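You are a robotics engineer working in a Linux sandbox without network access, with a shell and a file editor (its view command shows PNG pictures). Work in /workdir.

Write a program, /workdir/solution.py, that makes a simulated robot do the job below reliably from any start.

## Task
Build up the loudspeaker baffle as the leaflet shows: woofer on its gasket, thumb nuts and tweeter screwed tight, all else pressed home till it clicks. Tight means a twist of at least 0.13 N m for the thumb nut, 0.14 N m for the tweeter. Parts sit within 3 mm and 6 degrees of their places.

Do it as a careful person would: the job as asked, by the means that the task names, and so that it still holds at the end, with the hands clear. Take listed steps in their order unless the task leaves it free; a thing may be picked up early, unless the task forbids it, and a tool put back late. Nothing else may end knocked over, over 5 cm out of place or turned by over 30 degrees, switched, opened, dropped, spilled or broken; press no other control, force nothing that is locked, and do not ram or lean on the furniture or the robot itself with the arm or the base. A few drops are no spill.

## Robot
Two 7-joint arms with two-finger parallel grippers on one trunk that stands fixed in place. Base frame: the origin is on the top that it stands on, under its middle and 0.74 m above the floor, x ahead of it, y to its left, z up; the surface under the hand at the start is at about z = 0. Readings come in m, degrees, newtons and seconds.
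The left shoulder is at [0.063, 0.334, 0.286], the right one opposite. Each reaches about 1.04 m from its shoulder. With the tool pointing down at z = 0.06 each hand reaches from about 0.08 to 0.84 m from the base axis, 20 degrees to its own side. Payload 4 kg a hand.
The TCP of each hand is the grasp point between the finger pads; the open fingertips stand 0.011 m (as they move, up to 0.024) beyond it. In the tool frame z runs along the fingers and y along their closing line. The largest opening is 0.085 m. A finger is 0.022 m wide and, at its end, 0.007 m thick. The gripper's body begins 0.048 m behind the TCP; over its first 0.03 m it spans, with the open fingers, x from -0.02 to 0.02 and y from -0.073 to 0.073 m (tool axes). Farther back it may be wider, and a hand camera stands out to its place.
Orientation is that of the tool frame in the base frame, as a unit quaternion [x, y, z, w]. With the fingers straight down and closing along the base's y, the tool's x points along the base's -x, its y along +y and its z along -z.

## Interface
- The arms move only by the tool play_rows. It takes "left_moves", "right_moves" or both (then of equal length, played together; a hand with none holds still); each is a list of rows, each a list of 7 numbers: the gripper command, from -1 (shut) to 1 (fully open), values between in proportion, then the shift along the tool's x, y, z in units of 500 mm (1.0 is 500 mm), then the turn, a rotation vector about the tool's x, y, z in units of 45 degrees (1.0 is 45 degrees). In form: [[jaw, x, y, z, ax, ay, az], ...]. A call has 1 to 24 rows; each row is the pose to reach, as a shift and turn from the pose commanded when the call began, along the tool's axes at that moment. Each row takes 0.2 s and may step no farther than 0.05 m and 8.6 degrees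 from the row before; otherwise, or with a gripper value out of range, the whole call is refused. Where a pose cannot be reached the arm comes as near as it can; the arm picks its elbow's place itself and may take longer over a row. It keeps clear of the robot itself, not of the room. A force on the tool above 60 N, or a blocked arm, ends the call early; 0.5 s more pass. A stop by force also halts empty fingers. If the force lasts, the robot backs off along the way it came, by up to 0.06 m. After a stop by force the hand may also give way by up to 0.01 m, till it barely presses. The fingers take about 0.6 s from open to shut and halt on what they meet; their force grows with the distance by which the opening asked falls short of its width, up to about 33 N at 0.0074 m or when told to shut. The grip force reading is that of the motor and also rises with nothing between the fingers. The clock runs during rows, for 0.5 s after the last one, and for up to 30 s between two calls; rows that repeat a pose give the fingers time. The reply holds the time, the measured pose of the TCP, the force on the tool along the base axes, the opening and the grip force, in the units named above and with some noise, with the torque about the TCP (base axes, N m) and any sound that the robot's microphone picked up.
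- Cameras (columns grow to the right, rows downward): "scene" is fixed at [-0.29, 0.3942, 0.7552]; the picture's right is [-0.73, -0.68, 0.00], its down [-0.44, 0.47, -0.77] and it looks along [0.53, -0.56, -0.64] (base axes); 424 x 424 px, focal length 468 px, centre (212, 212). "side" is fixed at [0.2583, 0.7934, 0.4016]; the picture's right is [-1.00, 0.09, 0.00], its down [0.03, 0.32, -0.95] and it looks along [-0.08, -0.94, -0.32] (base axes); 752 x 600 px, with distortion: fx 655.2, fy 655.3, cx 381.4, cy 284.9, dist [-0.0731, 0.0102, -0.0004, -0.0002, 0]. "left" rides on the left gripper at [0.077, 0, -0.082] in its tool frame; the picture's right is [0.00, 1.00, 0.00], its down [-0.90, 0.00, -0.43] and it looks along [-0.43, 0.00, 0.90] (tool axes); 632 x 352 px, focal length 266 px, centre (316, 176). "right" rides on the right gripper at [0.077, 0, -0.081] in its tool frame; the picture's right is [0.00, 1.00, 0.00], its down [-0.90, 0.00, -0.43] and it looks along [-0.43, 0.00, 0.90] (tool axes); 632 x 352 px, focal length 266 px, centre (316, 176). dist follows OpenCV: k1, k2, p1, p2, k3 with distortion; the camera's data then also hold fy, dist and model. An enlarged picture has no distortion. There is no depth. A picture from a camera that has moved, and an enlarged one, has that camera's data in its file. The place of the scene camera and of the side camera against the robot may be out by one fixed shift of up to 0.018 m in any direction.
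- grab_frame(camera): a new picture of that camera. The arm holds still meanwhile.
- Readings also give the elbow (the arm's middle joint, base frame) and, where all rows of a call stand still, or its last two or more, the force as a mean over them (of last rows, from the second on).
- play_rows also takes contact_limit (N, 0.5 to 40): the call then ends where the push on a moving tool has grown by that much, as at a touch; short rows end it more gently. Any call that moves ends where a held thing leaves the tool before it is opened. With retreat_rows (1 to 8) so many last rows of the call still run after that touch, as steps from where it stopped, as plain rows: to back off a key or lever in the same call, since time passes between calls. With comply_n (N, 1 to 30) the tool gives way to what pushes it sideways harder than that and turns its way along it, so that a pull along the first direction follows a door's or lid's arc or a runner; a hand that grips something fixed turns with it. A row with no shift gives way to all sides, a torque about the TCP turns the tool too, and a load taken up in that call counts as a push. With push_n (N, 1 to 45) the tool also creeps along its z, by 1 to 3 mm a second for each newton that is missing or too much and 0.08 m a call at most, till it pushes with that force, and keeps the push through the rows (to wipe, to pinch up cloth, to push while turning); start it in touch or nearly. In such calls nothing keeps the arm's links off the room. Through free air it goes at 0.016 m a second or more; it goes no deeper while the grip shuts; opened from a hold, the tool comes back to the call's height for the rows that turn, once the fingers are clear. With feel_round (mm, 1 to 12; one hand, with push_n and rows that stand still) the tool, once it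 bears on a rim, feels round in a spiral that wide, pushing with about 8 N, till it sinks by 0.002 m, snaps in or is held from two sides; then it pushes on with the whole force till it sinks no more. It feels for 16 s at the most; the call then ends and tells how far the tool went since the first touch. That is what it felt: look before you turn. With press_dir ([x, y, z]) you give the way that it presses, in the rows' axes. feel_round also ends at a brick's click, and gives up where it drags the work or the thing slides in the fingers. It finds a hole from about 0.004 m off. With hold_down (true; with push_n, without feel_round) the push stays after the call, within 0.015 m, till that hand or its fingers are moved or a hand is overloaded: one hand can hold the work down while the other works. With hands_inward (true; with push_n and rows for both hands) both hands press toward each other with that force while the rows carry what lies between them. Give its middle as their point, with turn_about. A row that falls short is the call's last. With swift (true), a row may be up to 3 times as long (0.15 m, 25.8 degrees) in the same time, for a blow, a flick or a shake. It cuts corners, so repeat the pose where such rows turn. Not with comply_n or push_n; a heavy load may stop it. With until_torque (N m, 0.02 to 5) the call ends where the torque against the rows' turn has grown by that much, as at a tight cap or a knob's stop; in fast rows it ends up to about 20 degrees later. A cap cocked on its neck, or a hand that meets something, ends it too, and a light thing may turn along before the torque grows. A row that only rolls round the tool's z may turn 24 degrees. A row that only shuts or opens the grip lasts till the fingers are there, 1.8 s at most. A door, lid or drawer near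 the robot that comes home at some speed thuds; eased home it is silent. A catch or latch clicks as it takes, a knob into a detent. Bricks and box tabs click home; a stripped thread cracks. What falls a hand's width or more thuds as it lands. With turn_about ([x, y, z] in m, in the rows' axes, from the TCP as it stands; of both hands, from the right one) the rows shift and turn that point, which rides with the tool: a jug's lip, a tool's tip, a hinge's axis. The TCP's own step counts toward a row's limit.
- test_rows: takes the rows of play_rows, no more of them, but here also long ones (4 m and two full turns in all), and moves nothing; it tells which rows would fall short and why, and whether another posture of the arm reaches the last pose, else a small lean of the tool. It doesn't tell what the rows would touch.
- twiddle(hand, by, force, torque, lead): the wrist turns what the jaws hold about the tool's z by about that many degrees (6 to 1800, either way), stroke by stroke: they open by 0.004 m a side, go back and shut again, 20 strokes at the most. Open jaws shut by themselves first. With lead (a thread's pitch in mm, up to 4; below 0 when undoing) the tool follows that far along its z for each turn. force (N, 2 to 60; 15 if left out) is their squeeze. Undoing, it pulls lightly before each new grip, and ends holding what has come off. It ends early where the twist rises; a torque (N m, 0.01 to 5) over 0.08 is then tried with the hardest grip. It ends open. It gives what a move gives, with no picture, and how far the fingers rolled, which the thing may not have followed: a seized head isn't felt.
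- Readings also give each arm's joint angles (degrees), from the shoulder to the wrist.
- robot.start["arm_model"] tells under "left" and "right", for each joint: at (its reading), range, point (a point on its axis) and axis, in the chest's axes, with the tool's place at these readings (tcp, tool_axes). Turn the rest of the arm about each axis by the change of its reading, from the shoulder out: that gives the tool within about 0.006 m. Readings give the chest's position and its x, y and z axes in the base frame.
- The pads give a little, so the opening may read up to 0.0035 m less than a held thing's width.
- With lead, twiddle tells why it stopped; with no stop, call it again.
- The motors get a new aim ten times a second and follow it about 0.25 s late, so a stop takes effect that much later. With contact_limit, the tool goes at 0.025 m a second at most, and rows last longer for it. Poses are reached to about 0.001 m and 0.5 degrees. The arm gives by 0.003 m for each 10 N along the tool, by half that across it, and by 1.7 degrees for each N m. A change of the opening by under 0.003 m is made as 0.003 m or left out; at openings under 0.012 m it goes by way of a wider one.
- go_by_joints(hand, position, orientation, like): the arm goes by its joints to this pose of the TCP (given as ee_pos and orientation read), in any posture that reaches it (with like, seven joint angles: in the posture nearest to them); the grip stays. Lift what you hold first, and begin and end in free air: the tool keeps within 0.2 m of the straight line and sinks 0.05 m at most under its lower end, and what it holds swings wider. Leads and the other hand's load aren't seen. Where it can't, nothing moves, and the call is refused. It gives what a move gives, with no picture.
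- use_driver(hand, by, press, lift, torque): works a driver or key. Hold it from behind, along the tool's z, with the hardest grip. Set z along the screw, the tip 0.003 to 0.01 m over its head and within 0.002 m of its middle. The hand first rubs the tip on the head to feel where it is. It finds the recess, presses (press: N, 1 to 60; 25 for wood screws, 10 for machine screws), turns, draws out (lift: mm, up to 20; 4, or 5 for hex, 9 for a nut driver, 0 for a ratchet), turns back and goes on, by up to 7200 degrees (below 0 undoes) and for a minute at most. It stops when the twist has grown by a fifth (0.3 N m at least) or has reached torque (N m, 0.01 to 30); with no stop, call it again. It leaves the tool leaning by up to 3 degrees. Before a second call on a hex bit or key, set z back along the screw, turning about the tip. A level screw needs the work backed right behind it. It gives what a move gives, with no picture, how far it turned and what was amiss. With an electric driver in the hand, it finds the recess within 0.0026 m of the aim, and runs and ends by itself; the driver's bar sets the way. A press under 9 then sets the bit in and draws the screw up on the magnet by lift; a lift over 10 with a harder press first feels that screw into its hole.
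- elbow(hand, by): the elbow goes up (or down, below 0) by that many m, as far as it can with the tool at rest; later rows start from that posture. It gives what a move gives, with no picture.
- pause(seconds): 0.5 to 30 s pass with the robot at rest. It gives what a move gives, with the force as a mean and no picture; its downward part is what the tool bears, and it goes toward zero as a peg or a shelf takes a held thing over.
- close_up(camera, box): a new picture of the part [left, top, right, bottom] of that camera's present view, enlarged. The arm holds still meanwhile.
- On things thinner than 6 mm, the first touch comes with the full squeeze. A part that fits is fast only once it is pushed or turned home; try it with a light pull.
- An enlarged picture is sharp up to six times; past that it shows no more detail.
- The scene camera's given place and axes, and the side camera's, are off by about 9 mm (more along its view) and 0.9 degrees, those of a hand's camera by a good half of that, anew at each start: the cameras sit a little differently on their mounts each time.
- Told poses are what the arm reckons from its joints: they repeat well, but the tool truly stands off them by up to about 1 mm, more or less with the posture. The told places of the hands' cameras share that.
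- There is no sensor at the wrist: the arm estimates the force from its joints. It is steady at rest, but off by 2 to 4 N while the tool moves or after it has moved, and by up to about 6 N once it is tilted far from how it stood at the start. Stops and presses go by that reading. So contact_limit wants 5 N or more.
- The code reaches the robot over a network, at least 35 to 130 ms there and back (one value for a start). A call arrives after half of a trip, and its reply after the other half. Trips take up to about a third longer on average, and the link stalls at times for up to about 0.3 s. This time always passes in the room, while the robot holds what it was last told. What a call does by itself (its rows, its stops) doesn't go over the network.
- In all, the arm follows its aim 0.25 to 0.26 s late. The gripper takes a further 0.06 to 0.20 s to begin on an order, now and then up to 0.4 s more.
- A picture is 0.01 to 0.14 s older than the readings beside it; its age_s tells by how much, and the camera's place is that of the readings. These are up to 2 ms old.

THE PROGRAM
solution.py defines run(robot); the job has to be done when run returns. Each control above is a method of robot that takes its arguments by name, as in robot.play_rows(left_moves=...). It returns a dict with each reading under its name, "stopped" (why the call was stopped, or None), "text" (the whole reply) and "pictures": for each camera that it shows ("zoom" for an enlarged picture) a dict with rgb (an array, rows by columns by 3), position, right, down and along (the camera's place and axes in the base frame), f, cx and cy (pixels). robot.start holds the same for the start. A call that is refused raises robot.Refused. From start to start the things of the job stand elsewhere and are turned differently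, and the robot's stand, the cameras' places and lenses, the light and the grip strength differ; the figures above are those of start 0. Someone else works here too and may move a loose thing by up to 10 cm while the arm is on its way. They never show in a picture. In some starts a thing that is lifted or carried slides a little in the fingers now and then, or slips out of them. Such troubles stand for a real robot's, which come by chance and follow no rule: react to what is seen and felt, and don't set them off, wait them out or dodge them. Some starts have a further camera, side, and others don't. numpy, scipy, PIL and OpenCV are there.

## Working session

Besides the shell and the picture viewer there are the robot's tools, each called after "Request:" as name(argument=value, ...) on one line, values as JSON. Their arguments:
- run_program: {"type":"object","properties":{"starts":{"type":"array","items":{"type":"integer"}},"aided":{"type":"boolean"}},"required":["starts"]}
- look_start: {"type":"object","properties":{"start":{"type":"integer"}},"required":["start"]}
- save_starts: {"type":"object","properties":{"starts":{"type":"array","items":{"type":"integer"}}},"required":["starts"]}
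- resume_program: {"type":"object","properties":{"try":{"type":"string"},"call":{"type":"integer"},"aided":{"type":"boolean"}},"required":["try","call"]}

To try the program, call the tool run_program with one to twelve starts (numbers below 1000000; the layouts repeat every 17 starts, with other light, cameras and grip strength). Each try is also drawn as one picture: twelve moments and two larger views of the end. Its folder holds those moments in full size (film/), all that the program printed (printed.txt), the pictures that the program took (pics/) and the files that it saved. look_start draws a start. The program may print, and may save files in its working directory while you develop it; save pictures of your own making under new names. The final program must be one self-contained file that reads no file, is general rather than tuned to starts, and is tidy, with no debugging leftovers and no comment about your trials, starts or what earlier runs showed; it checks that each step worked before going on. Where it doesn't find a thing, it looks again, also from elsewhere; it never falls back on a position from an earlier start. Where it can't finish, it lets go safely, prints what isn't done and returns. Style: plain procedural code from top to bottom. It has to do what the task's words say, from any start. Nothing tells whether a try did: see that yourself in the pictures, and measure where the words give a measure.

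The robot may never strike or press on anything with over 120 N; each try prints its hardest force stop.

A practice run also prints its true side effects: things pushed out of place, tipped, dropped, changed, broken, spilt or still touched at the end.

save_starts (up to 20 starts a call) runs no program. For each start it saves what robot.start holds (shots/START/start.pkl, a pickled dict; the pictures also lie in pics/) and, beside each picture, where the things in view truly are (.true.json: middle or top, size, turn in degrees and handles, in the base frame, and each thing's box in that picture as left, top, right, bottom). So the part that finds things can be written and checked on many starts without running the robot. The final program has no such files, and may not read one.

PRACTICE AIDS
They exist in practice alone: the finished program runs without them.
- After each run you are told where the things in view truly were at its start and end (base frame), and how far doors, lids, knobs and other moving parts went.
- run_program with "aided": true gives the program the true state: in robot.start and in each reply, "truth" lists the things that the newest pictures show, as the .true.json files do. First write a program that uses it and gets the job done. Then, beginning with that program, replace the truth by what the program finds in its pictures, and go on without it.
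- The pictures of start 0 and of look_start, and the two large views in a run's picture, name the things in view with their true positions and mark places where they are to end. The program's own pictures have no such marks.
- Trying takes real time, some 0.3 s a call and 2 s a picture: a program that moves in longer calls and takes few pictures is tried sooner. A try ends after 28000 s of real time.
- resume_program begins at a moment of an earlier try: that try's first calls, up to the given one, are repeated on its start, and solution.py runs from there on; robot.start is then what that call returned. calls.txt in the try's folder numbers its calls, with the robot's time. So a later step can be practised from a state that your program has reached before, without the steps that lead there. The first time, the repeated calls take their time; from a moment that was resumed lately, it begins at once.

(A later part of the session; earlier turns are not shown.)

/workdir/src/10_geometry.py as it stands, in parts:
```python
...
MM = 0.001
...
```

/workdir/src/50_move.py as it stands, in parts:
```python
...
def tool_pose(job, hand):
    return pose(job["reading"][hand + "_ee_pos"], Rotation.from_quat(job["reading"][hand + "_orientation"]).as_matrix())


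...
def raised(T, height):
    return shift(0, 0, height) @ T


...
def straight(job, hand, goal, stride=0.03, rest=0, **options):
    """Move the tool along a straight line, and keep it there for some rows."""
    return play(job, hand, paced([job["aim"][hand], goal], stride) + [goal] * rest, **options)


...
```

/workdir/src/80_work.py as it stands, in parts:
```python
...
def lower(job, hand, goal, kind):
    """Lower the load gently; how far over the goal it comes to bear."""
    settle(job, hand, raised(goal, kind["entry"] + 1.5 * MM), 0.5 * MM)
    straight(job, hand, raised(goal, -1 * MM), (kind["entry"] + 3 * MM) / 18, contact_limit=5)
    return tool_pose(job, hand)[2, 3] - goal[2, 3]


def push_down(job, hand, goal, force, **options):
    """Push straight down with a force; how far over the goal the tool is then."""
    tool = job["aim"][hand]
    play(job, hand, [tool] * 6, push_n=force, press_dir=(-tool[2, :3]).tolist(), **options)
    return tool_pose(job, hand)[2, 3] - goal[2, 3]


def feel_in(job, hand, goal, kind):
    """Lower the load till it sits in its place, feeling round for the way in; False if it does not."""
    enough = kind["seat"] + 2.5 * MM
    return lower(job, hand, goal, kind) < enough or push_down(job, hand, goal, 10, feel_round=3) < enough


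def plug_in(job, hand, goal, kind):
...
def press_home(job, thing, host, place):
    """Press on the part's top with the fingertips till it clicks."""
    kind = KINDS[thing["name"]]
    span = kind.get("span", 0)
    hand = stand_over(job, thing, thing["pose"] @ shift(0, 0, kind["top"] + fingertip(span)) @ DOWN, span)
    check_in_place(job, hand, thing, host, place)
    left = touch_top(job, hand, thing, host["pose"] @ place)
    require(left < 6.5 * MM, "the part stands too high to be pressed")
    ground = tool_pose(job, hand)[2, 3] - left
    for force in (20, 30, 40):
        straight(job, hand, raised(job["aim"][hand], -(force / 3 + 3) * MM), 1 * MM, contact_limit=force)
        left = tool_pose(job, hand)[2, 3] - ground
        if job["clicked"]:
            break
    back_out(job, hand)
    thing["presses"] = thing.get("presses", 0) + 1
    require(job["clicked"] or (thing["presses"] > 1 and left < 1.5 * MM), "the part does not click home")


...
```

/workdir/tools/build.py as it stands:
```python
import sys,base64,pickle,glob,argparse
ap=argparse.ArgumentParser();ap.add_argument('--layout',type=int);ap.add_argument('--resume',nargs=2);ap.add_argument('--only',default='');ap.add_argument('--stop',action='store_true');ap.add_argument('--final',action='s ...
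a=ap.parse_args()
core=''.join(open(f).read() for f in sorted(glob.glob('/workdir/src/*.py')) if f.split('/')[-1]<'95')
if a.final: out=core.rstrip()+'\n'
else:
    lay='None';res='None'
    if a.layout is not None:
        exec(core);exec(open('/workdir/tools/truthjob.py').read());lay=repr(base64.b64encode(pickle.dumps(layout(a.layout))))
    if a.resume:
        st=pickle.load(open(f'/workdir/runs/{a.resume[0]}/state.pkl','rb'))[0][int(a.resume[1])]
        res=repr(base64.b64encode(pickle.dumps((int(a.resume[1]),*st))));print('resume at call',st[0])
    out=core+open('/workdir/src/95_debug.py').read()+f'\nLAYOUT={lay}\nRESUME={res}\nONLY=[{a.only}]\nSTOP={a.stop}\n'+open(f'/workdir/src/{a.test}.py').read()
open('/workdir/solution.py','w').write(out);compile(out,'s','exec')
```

```bash
cd /workdir && cat src/30_edges.py src/40_room.py src/60_plan.py; cat tools/lg.py
```

```text
# ---------------------------------------------------------------- fitting shapes to edges in a picture

def project(view, points):
    """Pixels (counted so that a pixel's middle is whole) of points given in the base frame."""
    p = (points - view["pose"][:3, 3]) @ view["pose"][:3, :3]
    return view["f"] * p[..., :2] / np.maximum(p[..., 2:], 0.01) + view["centre"]


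def on_level(view, pixels, z):
    """The points at height z that these pixels show."""
    rays = np.concatenate([(np.asarray(pixels, float) - view["centre"]) / view["f"],
                           np.ones(np.shape(pixels)[:-1] + (1,))], -1) @ view["pose"][:3, :3].T
    eye = view["pose"][:3, 3]
    return eye + rays * (z - eye[2]) / np.minimum(rays[..., 2:], -0.05)


def in_picture(view, pixels, border=2):
    rows, columns = view["rgb"].shape[:2]
    return ((pixels >= border) & (pixels < np.array([columns, rows]) - 1 - border)).all(-1)


def hidden(solids, points, eye, shrink=0.35 * MM):
    """Which points one of the solids hides from the eye (all in the solids' frame)."""
    rays = eye - points
    rays = np.where(np.abs(rays) < 1e-9, 1e-9, rays)
    out = np.zeros(len(points), bool)
    for kind, middle, half in solids:
        start, half = points - middle, np.maximum(half - shrink, 0.1 * MM)
        a, b = (-half - start) / rays, (half - start) / rays
        enter, leave = np.minimum(a, b), np.maximum(a, b)
        if kind == "drum":
            qa = (rays[:, :2] ** 2).sum(1)
            qb = (rays[:, :2] * start[:, :2]).sum(1)
            room = qb ** 2 - qa * ((start[:, :2] ** 2).sum(1) - half[0] ** 2)
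            root = np.where(room > 0, np.sqrt(np.abs(room)), -1.0)
            enter[:, 0] = enter[:, 1] = (-qb - root) / qa
            leave[:, 0] = leave[:, 1] = (-qb + root) / qa
        out |= np.maximum(enter.max(1), 0) < np.minimum(leave.min(1), 1)
    return out


def line_points(a, b, step):
    n = max(int(np.linalg.norm(b - a) / step), 1)
    t = (np.arange(n)[:, None] + 1) / (n + 1)
    return a + t * (b - a), np.tile(unit(b - a), (n, 1))


def ring_points(middle, radius, step):
    a = np.linspace(0, 2 * np.pi, 4 * int(np.pi * radius / step / 2 + 1), endpoint=False)
    out = np.column_stack([np.cos(a), np.sin(a), 0 * a])
    return middle + radius * out, np.cross(Z, out)


def outline(shape, eye, step):
    """Points on the edges of a shape that the eye sees, with the edges' directions (shape's frame)."""
    found = [ring_points(m, r, step) for m, r in shape.get("rings", [])]
    found += [line_points(a, b, step) for a, b in shape.get("lines", [])]
    for kind, middle, half in shape["solids"]:
        if kind == "drum":
            found += [ring_points(middle + s * half[2] * Z, half[0], step) for s in (-1, 1)]
            toward = (eye - middle) * (1, 1, 0)
            cosine = half[0] / max(np.linalg.norm(toward), 1e-6)
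            for s in (-1, 1) if cosine < 0.8 else ():
                side = half[0] * (cosine * unit(toward) + s * np.sqrt(1 - cosine ** 2) * np.cross(Z, unit(toward)))
                found.append(line_points(middle + side - half[2] * Z, middle + side + half[2] * Z, step))
        elif kind == "box":
            rounding = shape.get("rounding", 0)
            for along, a, b in ((X, Y, Z), (Y, Z, X), (Z, X, Y)):
                for a, b in ((a, b), (-a, b), (a, -b), (-a, -b)):
                    edge = middle + (a + b) * (half - rounding)
                    seen = [np.dot(eye - edge, n) > 0 for n in (a, b)]
                    if any(seen):
                        out = unit(a + b) if all(seen) else unit(np.cross(along, eye - edge))
                        edge = edge + rounding * out * np.sign(np.dot(out, a + b))
                        found.append(line_points(edge - along * half, edge + along * half, step))
    points, directions = (np.concatenate(v) for v in zip(*found))
    keep = ~hidden(masses(shape), points, eye)
    return points[keep], directions[keep]


def visible_edges(view, shape, T, screens=(), spacing=5):
    """The outline of a shape at T as far as the picture shows it; screens are (solids, pose) in front of it."""
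    eye = view["pose"][:3, 3]
    step = spacing * np.linalg.norm(T[:3, 3] - eye) / view["f"]
    points, directions = outline(shape, apply(inverse(T), eye), step)
    world = apply(T, points)
    keep = in_picture(view, project(view, world))
    for solids, S in [*screens, *view["screens"]]:
        back = inverse(S)
        keep &= ~hidden(solids, apply(back, world), apply(back, eye), -0.5 * MM)
    return points[keep], directions[keep]


def pixels_and_normals(view, T, points, directions):
    pixels = project(view, apply(T, points))
    along = unit(project(view, apply(T, points + 1e-4 * directions)) - pixels)
    return pixels, along[:, ::-1] * (1, -1)


def edge_field(view, blur):
    """Per pixel the direction of the edge (angle doubled), of length near 1 where an edge is clear."""
    blur = round(blur, 1)
    if blur not in view["fields"]:
        soft = cv2.GaussianBlur(np.sqrt(view["rgb"] + 20), (0, 0), blur)
        gx, gy = (cv2.Sobel(soft, cv2.CV_32F, a, 1 - a, scale=blur / 8) for a in (1, 0))
        xx, yy, xy = (gx * gx).sum(2), (gy * gy).sum(2), (gx * gy).sum(2)
        floor = 4 * np.median((xx + yy)[::4, ::4]) + 0.012
        view["fields"][blur] = np.dstack([xx - yy, 2 * xy]) / (xx + yy + floor)[..., None]
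    return view["fields"][blur]


def edge_scores(view, poses, points, directions, blur):
    """For each of many poses, how well the picture's edges follow the outline (-1 to 1)."""
    field = edge_field(view, blur)
    turns, places = poses[:, :3, :3].transpose(0, 2, 1), poses[:, None, :3, 3]
    pixels = project(view, points @ turns + places)
    along = unit(project(view, (points + 1e-4 * directions) @ turns + places) - pixels)
    inside = in_picture(view, pixels, 0)
    at = np.where(inside[..., None], np.rint(pixels), 0).astype(int)
    g = field[at[..., 1], at[..., 0]]
    fit = g[..., 0] * (along[..., 1] ** 2 - along[..., 0] ** 2) - 2 * g[..., 1] * along[..., 0] * along[..., 1]
    return (fit * inside).mean(1)


def nearest_edges(view, pixels, normals, reach):
    """Along each normal, the offset of the best edge within reach (pixels) and how clear it is (0 to 1)."""
    offsets = np.arange(-np.ceil(reach) - 4, np.ceil(reach) + 4.1, 0.5)
    strip = 0
    for side in (-1.5, -0.5, 0.5, 1.5):
        at = (pixels + side * normals[:, ::-1] * (1, -1))[:, None] + offsets[:, None] * normals[:, None]
        strip = strip + cv2.remap(view["rgb"], at.astype(np.float32), None, cv2.INTER_LINEAR,
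                                  borderMode=cv2.BORDER_REPLICATE) / 4
    t = np.arange(-6, 7)
    slope = t * np.exp(-t ** 2 / 8.0)
    strength = np.linalg.norm(cv2.filter2D(strip, -1, (slope / slope[7:].sum())[None]), axis=2)
    clear = strength ** 2 / (strength ** 2 + 10.0 ** 2)
    peak = (strength >= np.roll(strength, 1, 1)) & (strength > np.roll(strength, -1, 1))
    merit = peak * (np.abs(offsets) <= reach) * clear * strength ** 0.3 * np.exp(-(offsets / reach) ** 2)
    best = np.clip(merit.argmax(1), 1, len(offsets) - 2)
    rows = np.arange(len(pixels))
    a, b, c = (strength[rows, best + k] for k in (-1, 0, 1))
    exact = offsets[best] + 0.5 * np.clip(0.5 * (c - a) / np.maximum(2 * b - a - c, 1e-6), -1, 1)
    return exact, np.where(merit[rows, best] > 0, clear[rows, best], 0)


def refine(view, shape, T, frame, freedom, screens=(), reaches=(6, 4, 3, 2.5, 2, 2)):
    """Move the shape onto the picture's edges.

    freedom tells how far it may be off along (m) and about (radians) the axes of frame.
    Returns its pose and the share of its outline that lies on edges.
    """
    free = np.flatnonzero(freedom)
    basis = np.eye(6)[free] * np.asarray(freedom)[free, None]
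    local, total, share = inverse(frame) @ T, np.zeros(len(free)), 0.0
    for reach in reaches:
        points, directions = visible_edges(view, shape, T, screens)
        if len(points) < 12:
            return T, 0.0
        pixels, normals = pixels_and_normals(view, T, points, directions)
        offsets, clear = nearest_edges(view, pixels, normals, reach)
        moved = [project(view, apply(frame @ nudge((total + 0.01 * e) @ basis) @ local, points))
                 for e in np.eye(len(free))]
        J = np.column_stack([100 * ((m - pixels) * normals).sum(1) for m in moved])
        step = np.zeros(len(free))
        for _ in range(4):
            weight = clear / (1 + ((offsets - J @ step) / (0.3 * reach)) ** 2) ** 2 / 9
            step = np.linalg.solve(J.T * weight @ J + np.eye(len(free)), J.T * weight @ offsets - total)
        total += step
        T = frame @ nudge(total @ basis) @ local
        share = np.mean((clear > 0.4) & (np.abs(offsets - J @ step) < 1.5))
    return T, share



# ---------------------------------------------------------------- where an arm can go

SHOULDERS = {"left": np.array([0.06, 0.33, 0.2857]), "right": np.array([0.06, -0.33, 0.2857])}
UPPER_ARM, FOREARM, WRIST = 0.4208, 0.3144, 0.3095
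WIDEST = 85.3 * MM
DOWN = spin(X, 180)


def fingertip(opening):
    """How far the fingertips stand beyond the TCP: they come forward as the jaws close."""
    return np.sqrt((57.5 * MM) ** 2 - (37 * MM - (WIDEST - opening) / 2) ** 2) - 33 * MM


def pads(opening):
    """The fingers as solids in the tool's frame."""
    y, z = opening / MM / 2, fingertip(opening) / MM
    return [solid for s in (-1, 1) for solid in (box(-11, 11, *sorted((s * y, s * (y + 7.5))), z - 38, z),
                                                 box(-14, 14, *sorted((s * (y + 2), s * (y + 16))), z - 60, z - 25))]


def hand_solids(opening):
    """The whole hand, with some air round it, as solids in the tool's frame."""
    return pads(opening) + [box(-62, 106, -80, 80, -165, -45), drum(58, -340, -165)]


def hand_balls(opening):
    """The hand as balls (x, y, z, radius) in the tool's frame."""
    y, z = opening / MM / 2, fingertip(opening) / MM
    half = [(x, y + 3.5, z - back, 3.5) for x in (-7.5, -2.5, 2.5, 7.5) for back in (3.5, 9, 15, 21, 28, 35)]
    half += [(x, y + out, z, 0) for x in (-11, 11) for out in (0, 7)]
    half += [(x, y + out, z - back, 6) for x in (-8, 8) for out, back in ((7, 31), (12, 38), (18, 44), (24, 51))]
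    half += [(x, t * (y + 25) + (1 - t) * 62, z - 88 + 37 * t, 12) for x in (-5, 5) for t in (0, 0.4, 0.75)]
    half += [(x, t * (y + 7) + (1 - t) * 13, -70 + t * (z + 25), 8) for x in (-13, 13) for t in (0.1, 0.5, 0.9)]
    half += [(0, 15, -72, 24), (-45, 10, -84, 16), (-45, 10, -100, 16), (66, 26, -138, 23), (86, 6, -82, 17)]
    whole = half + [(x, -y, z, r) for x, y, z, r in half]
    whole += [(60, 0, -96, 18), (88, 0, -97, 18), (66, 0, -138, 23), (0, 0, -310, 55)]
    whole += [(0, 0, z, 44) for z in (-108, -135, -165, -200, -235, -270)]
    return np.array(whole) * MM


def load_balls(kind, T):
    """A part as balls, with T its pose in the tool's frame."""
    points = apply(T, skin(body(kind), 12 * MM))
    return np.column_stack([points, np.full(len(points), 1 * MM)])


def named(job, name):
    return [t for t in job["things"] if t["name"] == name]


def obstacles(job, but=None):
    """All that is in a hand's way, as (solids, pose)."""
    found = [(POSTS, np.eye(4))] + [(FURNITURE, mat["pose"]) for mat in named(job, "mat")]
    return found + [(body(KINDS[t["name"]]), t["pose"]) for t in job["things"] if t is not but]


def clearance(bodies, tools, balls, enough=30 * MM):
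    """For each tool pose, the least gap between its balls and the bench or the bodies."""
    points = (balls[:, :3] @ tools[:, :3, :3].transpose(0, 2, 1) + tools[:, None, :3, 3]).reshape(-1, 3)
    radii = np.tile(balls[:, 3], len(tools))
    gaps, lowest = np.minimum(points[:, 2] - radii, enough), points[:, 2] - radii - enough
    for solids, T in bodies:
        for shape, middle, half in solids:
            centre, reach = apply(T, middle), np.abs(T[:3, :3]) @ half
            near = np.flatnonzero(lowest < centre[2] + reach[2])
            for k in (1, 0):
                near = near[np.abs(points[near, k] - centre[k]) < reach[k] + radii[near] + enough]
            out = np.abs((points[near] - centre) @ T[:3, :3])
            if shape == "drum":
                out[:, 0], out[:, 1] = np.hypot(out[:, 0], out[:, 1]), -1
            out -= half
            gap = np.linalg.norm(np.maximum(out, 0), axis=1) + np.minimum(out.max(1), 0)
            gaps[near] = np.minimum(gaps[near], gap - radii[near])
    return gaps.reshape(len(tools), -1).min(1)


def about(axis, angles):
    return Rotation.from_rotvec(np.outer(angles, axis))


def stances(hand, tools):
    """Tool poses in terms that suit the arm: the wrist's distance and bearing from the shoulder, the TCP's height,
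    the tool's lean (two numbers) and its roll, which is 0 with the camera on the far side (m and radians)."""
    wrist = tools[:, :3, 3] - WRIST * tools[:, :3, 2] - SHOULDERS[hand]
    bearing = np.arctan2(wrist[:, 1], wrist[:, 0])
    local = (about(Z, -bearing) * Rotation.from_matrix(tools[:, :3, :3])).as_matrix()
    lean = unit(np.cross(-Z, local[:, :, 2])) * np.arccos(np.clip(-local[:, 2:, 2], -1, 1))
    camera = Rotation.from_rotvec(-lean).apply(local[:, :, 0])
    return np.column_stack([np.hypot(wrist[:, 0], wrist[:, 1]), bearing, tools[:, 2, 3], lean[:, :2],
                            np.arctan2(camera[:, 1], camera[:, 0])])


def tools_at(hand, stance):
    """The inverse of stances."""
    distance, bearing, height, lean_x, lean_y, roll = stance.T
    turns = about(Z, bearing) * Rotation.from_rotvec(np.column_stack([lean_x, lean_y, 0 * roll])) * about(Z, roll)
    tools = np.tile(np.eye(4), (len(stance), 1, 1))
    tools[:, :3, :3] = turns.as_matrix() @ DOWN[:3, :3]
    tools[:, :3, 3] = SHOULDERS[hand] + about(Z, bearing).apply(X) * distance[:, None] + WRIST * tools[:, :3, 2]
    tools[:, 2, 3] = height
    return tools


def joint_angles(hand, tools):
    """The joint angles (degrees) for each tool pose, with the elbow straight up."""
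    wrist = tools[:, :3, 3] - WRIST * tools[:, :3, 2] - SHOULDERS[hand]
    bearing, out = np.arctan2(wrist[:, 1], wrist[:, 0]), np.hypot(wrist[:, 0], wrist[:, 1])
    bend = np.arccos(np.clip(((wrist ** 2).sum(1) - UPPER_ARM ** 2 - FOREARM ** 2) / (2 * UPPER_ARM * FOREARM), -1, 1))
    pitch = np.arctan2(out, wrist[:, 2]) - np.arctan2(FOREARM * np.sin(bend), UPPER_ARM + FOREARM * np.cos(bend))
    rest = (about(Z, bearing) * about(Y, pitch + bend)).inv().as_matrix() @ tools[:, :3, :3] * (-1, -1, 1)
    sign = np.where(rest[:, 0, 2] < 0, -1, 1)
    side = 1 if hand == "left" else -1
    return np.degrees(np.column_stack([
        -side * bearing, pitch, 0 * bend, bend, side * np.arctan2(sign * rest[:, 1, 2], sign * rest[:, 0, 2]),
        sign * np.arccos(np.clip(rest[:, 2, 2], -1, 1)), side * np.arctan2(sign * rest[:, 2, 1], -sign * rest[:, 2, 0])]))


def strain(hand, tools):
    """How awkward each tool pose is for the arm: 0 when easy, infinite when out of reach."""
    joints, stance = np.abs(joint_angles(hand, tools)), stances(hand, tools)
    shares = [(joints[:, 3] - 130) / 13, (45 - joints[:, 3]) / 25, (joints[:, 5] - 95) / 18, (joints[:, 0] - 110) / 50,
              (np.degrees(np.abs(stance[:, 5])) - 100) / 65]
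    shares = np.maximum(shares, 0)
    return np.where((shares > 1).any(0) | (stance[:, 0] < 0.15), np.inf, 2 * (shares ** 2).sum(0))


def between(hand, a, b):
    """Tool poses from one stance to another, in small steps."""
    count = int(max(np.abs(b - a) / (0.008, 0.015, 0.008, 0.02, 0.02, 0.06))) + 2
    return tools_at(hand, np.linspace(a, b, count))


def way_out(hand, tool, bodies, balls, room=12 * MM):
    """A short clear move from the pose to one with free air over it, or None."""
    need = min(clearance(bodies, tool[None], balls)[0], room) - 1 * MM
    for step in sorted(grid((0.12, 0.04), (0.12, 0.04)), key=np.linalg.norm):
        aside = shift(*step, 0.1 * np.linalg.norm(step)) @ tool
        a, b, c = stances(hand, np.array([tool, aside, shift(0, 0, max(0.22 - aside[2, 3], 0)) @ aside]))
        leg = between(hand, a, b)
        way = np.concatenate([leg, between(hand, b, c)])
        if np.isfinite(strain(hand, way)).all() and (clearance(bodies, way, balls) > need).all():
            return leg
    return None


def route(hand, start, goal, bodies, balls, room=12 * MM):
    """The lowest way up, across and down from start to goal that keeps clear: its three legs, or None."""
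    ends = np.array([start, goal])
    a, b = stances(hand, ends)
    gaps = clearance(bodies, ends, balls)
    for height in np.arange(min(a[2], b[2]), 0.42, 0.015):
        up, over = a.copy(), b.copy()
        up[2], over[2] = max(a[2], height), max(b[2], height)
        legs = [between(hand, a, up), between(hand, up, over), between(hand, over, b)]
        gone = np.linalg.norm(legs[1][:, None, :3, 3] - ends[:, :3, 3], axis=2)
        needs = [gaps[0], (gaps + 0.15 * gone).min(1), gaps[1]]
        if all((clearance(bodies, legs[k], balls) > np.minimum(needs[k], room) - 1 * MM).all() for k in (1, 0, 2)):
            return legs
    return None


# ---------------------------------------------------------------- choosing how to take and bring a part

BACK = 45 * MM
STEEPEST = 61


def grip_on(place, lean, supports):
    """The tool's pose in a hold's frame that lays the pads on most of its face, or None.

    The fingertips stay over the supports, given as (the hold's frame, the height to stay over).
    """
    turn = spin(Y, 180 + lean)
    across, along = turn[[0, 2], 0], turn[[0, 2], 2]
    middle = place["face"].mean(0)
    tips = middle + np.mgrid[-24:24.1:0.5, -24:24.1:0.5].reshape(2, -1).T * MM
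    for frame, level in supports + place["fences"]:
        up = frame[2, [0, 2]]
        lowest = tips @ up - 11 * MM * abs(across @ up) - 14 * MM * max(along @ up, 0)
        tips = tips[lowest + frame[2, 3] > level - 1e-6]
    offsets = place["face"] - tips[:, None]
    inside = np.minimum(11 * MM - np.abs(offsets @ across), 18 * MM - np.abs(offsets @ along + 18 * MM))
    cover = np.clip(inside / (3 * MM), 0, 1).mean(1)
    if not len(tips) or cover.max() < 0.03:
        return None, 0
    best = np.argmax(cover - 2 * np.linalg.norm(tips - 8 * MM * along - middle, axis=1))
    return shift(tips[best, 0], 0, tips[best, 1]) @ turn @ shift(0, 0, -fingertip(place["width"])), cover[best]


def ease(hand, tools, width, bodies):
    """For each pose in which the fingers are to shut or open: its cost, the opening and the shift that leads away."""
    best = np.full(len(tools), np.inf), np.zeros(len(tools)), np.zeros((len(tools), 3))
    upward = np.tile(BACK * Z, (len(tools), 1))
    for extra, spare, away in ((0, 16, upward), (1, 8, upward), (2, 10, -BACK * tools[:, :3, 2])):
        gap = min(width + spare * MM, WIDEST)
        line_out = np.repeat(tools[None], 4, 0)
        line_out[:, :, :3, 3] += np.array([0.08, 0.35, 0.7, 1])[:, None, None] * away
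        cost = extra + np.maximum(strain(hand, tools), strain(hand, line_out[-1]))
        some = np.flatnonzero(cost < best[0])
        if not len(some):
            continue
        room = clearance(bodies, line_out[:, some].reshape(-1, 4, 4), hand_balls(gap)).reshape(4, -1).min(0)
        room = np.minimum(room, clearance(bodies, line_out[-1, some], hand_balls(WIDEST)))
        free = np.minimum(*(clearance(bodies, tools[some], hand_balls(w)) for w in (gap, width))) > -1.1 * MM
        cost[some] += np.where(free & (room > 0.5 * MM), 12 * np.exp(-np.maximum(room, 0) / (1.5 * MM)), np.inf)
        better = some[cost[some] < best[0][some]]
        best[0][better], best[1][better], best[2][better] = cost[better], gap, away[better]
    return best


def upright_ways(kind, poses, frame, lean, cant):
    """Of the poses and their look-alike turns, those in which the leaning tool comes from above and closes level."""
    turned = np.array([T @ spin(Z, angle) for T in poses for angle in range(0, 360, kind["turn"])])
    tools = turned @ frame @ spin(Y, 180 + lean)
    good = (np.abs(tools[:, 2, 1]) < np.sin(np.radians(cant))) & (-tools[:, 2, 2] > np.cos(np.radians(STEEPEST)))
    return turned[good], np.flatnonzero(good) // (360 // kind["turn"])


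def transfers(job, thing, sources, targets, final, extras=None, spare=False):
    """Ways to take the thing from one of the source poses to one of the target poses, the easiest first."""
    kind, bodies, plans = KINDS[thing["name"]], obstacles(job, thing), []
    cant = kind.get("cant", 5) if spare else 5
    for place in kind["holds"] + (kind.get("spares", []) if spare else []):
        for lean in kind["leans"] if final else range(-180, 180, 15):
            (starts, source), (ends, target) = (upright_ways(kind, p, place["frame"], lean, cant) for p in (sources, targets))
            if not len(starts) or not len(ends):
                continue
            supports = [(starts[0] @ place["frame"], thing["ground"] + 1.2 * MM),
                        (ends[0] @ place["frame"], ends[0][2, 3] + kind["floor"] if final else 1.5 * MM)]
            grip, cover = grip_on(place, lean, supports)
            if grip is None:
                continue
            grip = place["frame"] @ grip
            tilts = np.degrees(np.arccos(np.clip([-(T @ grip)[2, 2] for T in (starts[0], ends[0])], -1, 1)))
            for hand in SHOULDERS:
                taking = ease(hand, starts @ grip, place["width"], bodies)
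                if np.isinf(taking[0]).all():
                    continue
                leaving = ease(hand, ends @ grip, place["width"], bodies)
                eyes = unit((ends @ grip @ MOUNT)[:, :3, 3] - ends[:, :3, 3])
                leaving[0][:] += 1.5 * final / np.maximum(eyes[:, 2], 0.1)
                rolls = [stances(hand, T @ grip)[:, 5] for T in (starts, ends)]
                cost = taking[0][:, None] + leaving[0] + 0.3 * np.abs(rolls[0][:, None] - rolls[1])
                cost += ((tilts / 40) ** 2).sum() - 2 * cover + (0 if extras is None else extras[target])
                for number in set(source):
                    mine = np.where((source == number)[:, None], cost, np.inf)
                    for i, j in zip(*np.unravel_index(np.argsort(mine, None)[:12:4], cost.shape)):
                        if np.isfinite(mine[i, j]):
                            plans.append(dict(cost=cost[i, j], hand=hand, grip=grip, width=place["width"], final=final,
                                              source=number, start=starts[i], end=ends[j],
                                              taking=(taking[1][i], taking[2][i]), leaving=(leaving[1][j], leaving[2][j])))
    return sorted(plans, key=lambda plan: plan["cost"])


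def free_spots(job, thing, count=5):
    """Places on the mat, near the thing, with room all round."""
    grid = apply(named(job, "mat")[0]["pose"], np.mgrid[-0.19:0.13:0.02, -0.31:0.32:0.02, 0:1].reshape(3, -1).T)
    radius = np.linalg.norm(np.ptp(skin(body(KINDS[thing["name"]])), axis=0)) / 2
    heights = np.array([pose(p) for p in grid])
    flat = [(solids, shift(0, 0, 0.5) @ T) for solids, T in obstacles(job, thing)]
    room = clearance(flat, shift(0, 0, 0.5) @ heights, np.array([[0, 0, 0.005, radius]]), 0.05)
    cost = np.where(room > 5 * MM, 0.1 * np.linalg.norm(grid - thing["pose"][:3, 3], axis=1) - room, np.inf)
    spots = []
    while len(spots) < count and np.isfinite(cost.min()):
        spots.append(grid[cost.argmin()])
        cost[np.linalg.norm(grid - spots[-1], axis=1) < 0.07] = np.inf
    return spots


def detours(job, thing, goal):
    """Ways to lay the thing on a free spot so that it can be taken better from there."""
    kind, plans = KINDS[thing["name"]], []
    for rank, rest in enumerate(kind["rests"]):
        yaws = [0] if kind["turn"] < 90 and rest[2, 2] > 0.99 else range(0, 360, 30)
        stops = [pose(spot) @ spin(Z, yaw) @ resting(kind, rest) for spot in free_spots(job, thing) for yaw in yaws]
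        onward = np.full(len(stops), 30.0 + 10 * rank)
        for plan in transfers(job, dict(thing, ground=0), stops, [goal], True) if stops else ():
            onward[plan["source"]] = min(onward[plan["source"]], plan["cost"])
        for spare in (False, True) if stops else ():
            if not any(plan["cost"] < 20 for plan in plans):
                plans += transfers(job, thing, [thing["pose"]], stops, False, onward + 4 + 3 * spare, spare)
    return plans


def plans_for(job, thing, goal):
    """Ways to go on with the thing, straight to its goal or by way of a free spot, the easiest first."""
    plans = transfers(job, thing, [thing["pose"]], [goal], True)
    if not plans or plans[0]["cost"] > 10:
        plans += detours(job, thing, goal)
    return sorted(plans, key=lambda plan: plan["cost"])

import sys,re,glob
run=sys.argv[1];steps=[int(x) for x in sys.argv[2].split(',')] if len(sys.argv)>2 and sys.argv[2]!='all' else None;thr=float(sys.argv[3]) if len(sys.argv)>3 else 0.55
cur=-1;out=[]
for l in open(glob.glob(f'/workdir/runs/{run}*/log.txt')[0]):
    l=l.rstrip()
    if l.startswith('=== STEP'): cur=int(l.split()[2]);out.append('\n'+l[4:]+':') if steps is None or cur in steps else 0;continue
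    if steps is not None and cur not in steps: continue
    m=re.match(r'\s+fit (.*?) (\d\.\d\d) moved',l)
    if m:
        if float(m[2])<thr: out.append('fit %s %s;'%(m[1][:6],m[2]))
        continue
    if l.startswith('LEFT'): out.append('→'+re.sub(r'\s+',' ',l[l.index('['):]).replace('[ ','[')+';');continue
    if re.match(r'\d+ (close_up|grab_frame)',l) or 'every row is in reach' in l: continue
    m=re.match(r"(\d+) (\w+) (\w) (\d*) (\{.*\})? ?t=[\d.]+ p=(\[.*?\]) F=(\[.*?\]) w=([\d.]+)( j=\[.*?\])? ?(.*)",l)
    if m:
        tail=m[10];o=m[5] or ''
        if not tail and (not o or o=="{'contact_limit': 7}") and m[2]=='rows': continue
        tail=re.sub(r'stopped in row .* hand\): the force on the tool changed by as much as was asked.*got','CONTACT',tail)
        tail=tail.replace('the left tool ','').replace('the right tool ','').replace('went since the first touch','went').replace('; the commanded pose is now the measured','').replace('the twist at the wrist rose to the torque asked for','TIGHT')
        tail=re.sub(r'stopped in row \d+ \(\w+ hand\): ','',tail)
        o=re.sub(r"'press_dir': \[.*?\]|[{}']|by.*lead",'',o).replace('contact_limit: ','cl').replace('push_n: ','P').replace('feel_round: ','feel').replace(', ','')
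        out.append('%s%s %s%s %s;'%(m[1],m[3],'' if m[2]=='rows' else m[2],o,tail[:200]))
    else: out.append(l[:260]+';')
print(' '.join(out))
```

```bash
cd /workdir && python - <<'E'
s=open('src/80_work.py').read()
s=s.replace('''    enough = kind["seat"] + 2.5 * MM
    return lower(job, hand, goal, kind) < enough or push_down(job, hand, goal, 10, feel_round=3) < enough
''','''    enough = kind["seat"] + 2.5 * MM
    return (lower(job, hand, goal, kind) < enough or push_down(job, hand, goal, 9) < enough
            or push_down(job, hand, goal, 10, feel_round=3) < enough)
''')
s=s.replace('''    ground = tool_pose(job, hand)[2, 3] - left
    for force in (20, 30, 40):
        straight(job, hand, raised(job["aim"][hand], -(force / 3 + 3) * MM), 1 * MM, contact_limit=force)
        left = tool_pose(job, hand)[2, 3] - ground
        if job["clicked"]:
''','''    home = raised(tool_pose(job, hand), -left)
    for force in (20, 30, 40):
        left = push_down(job, hand, home, force)
        if job["clicked"]:
''')
open('src/80_work.py','w').write(s)
E
python tools/build.py --stop && nproc
```

```text
2
```

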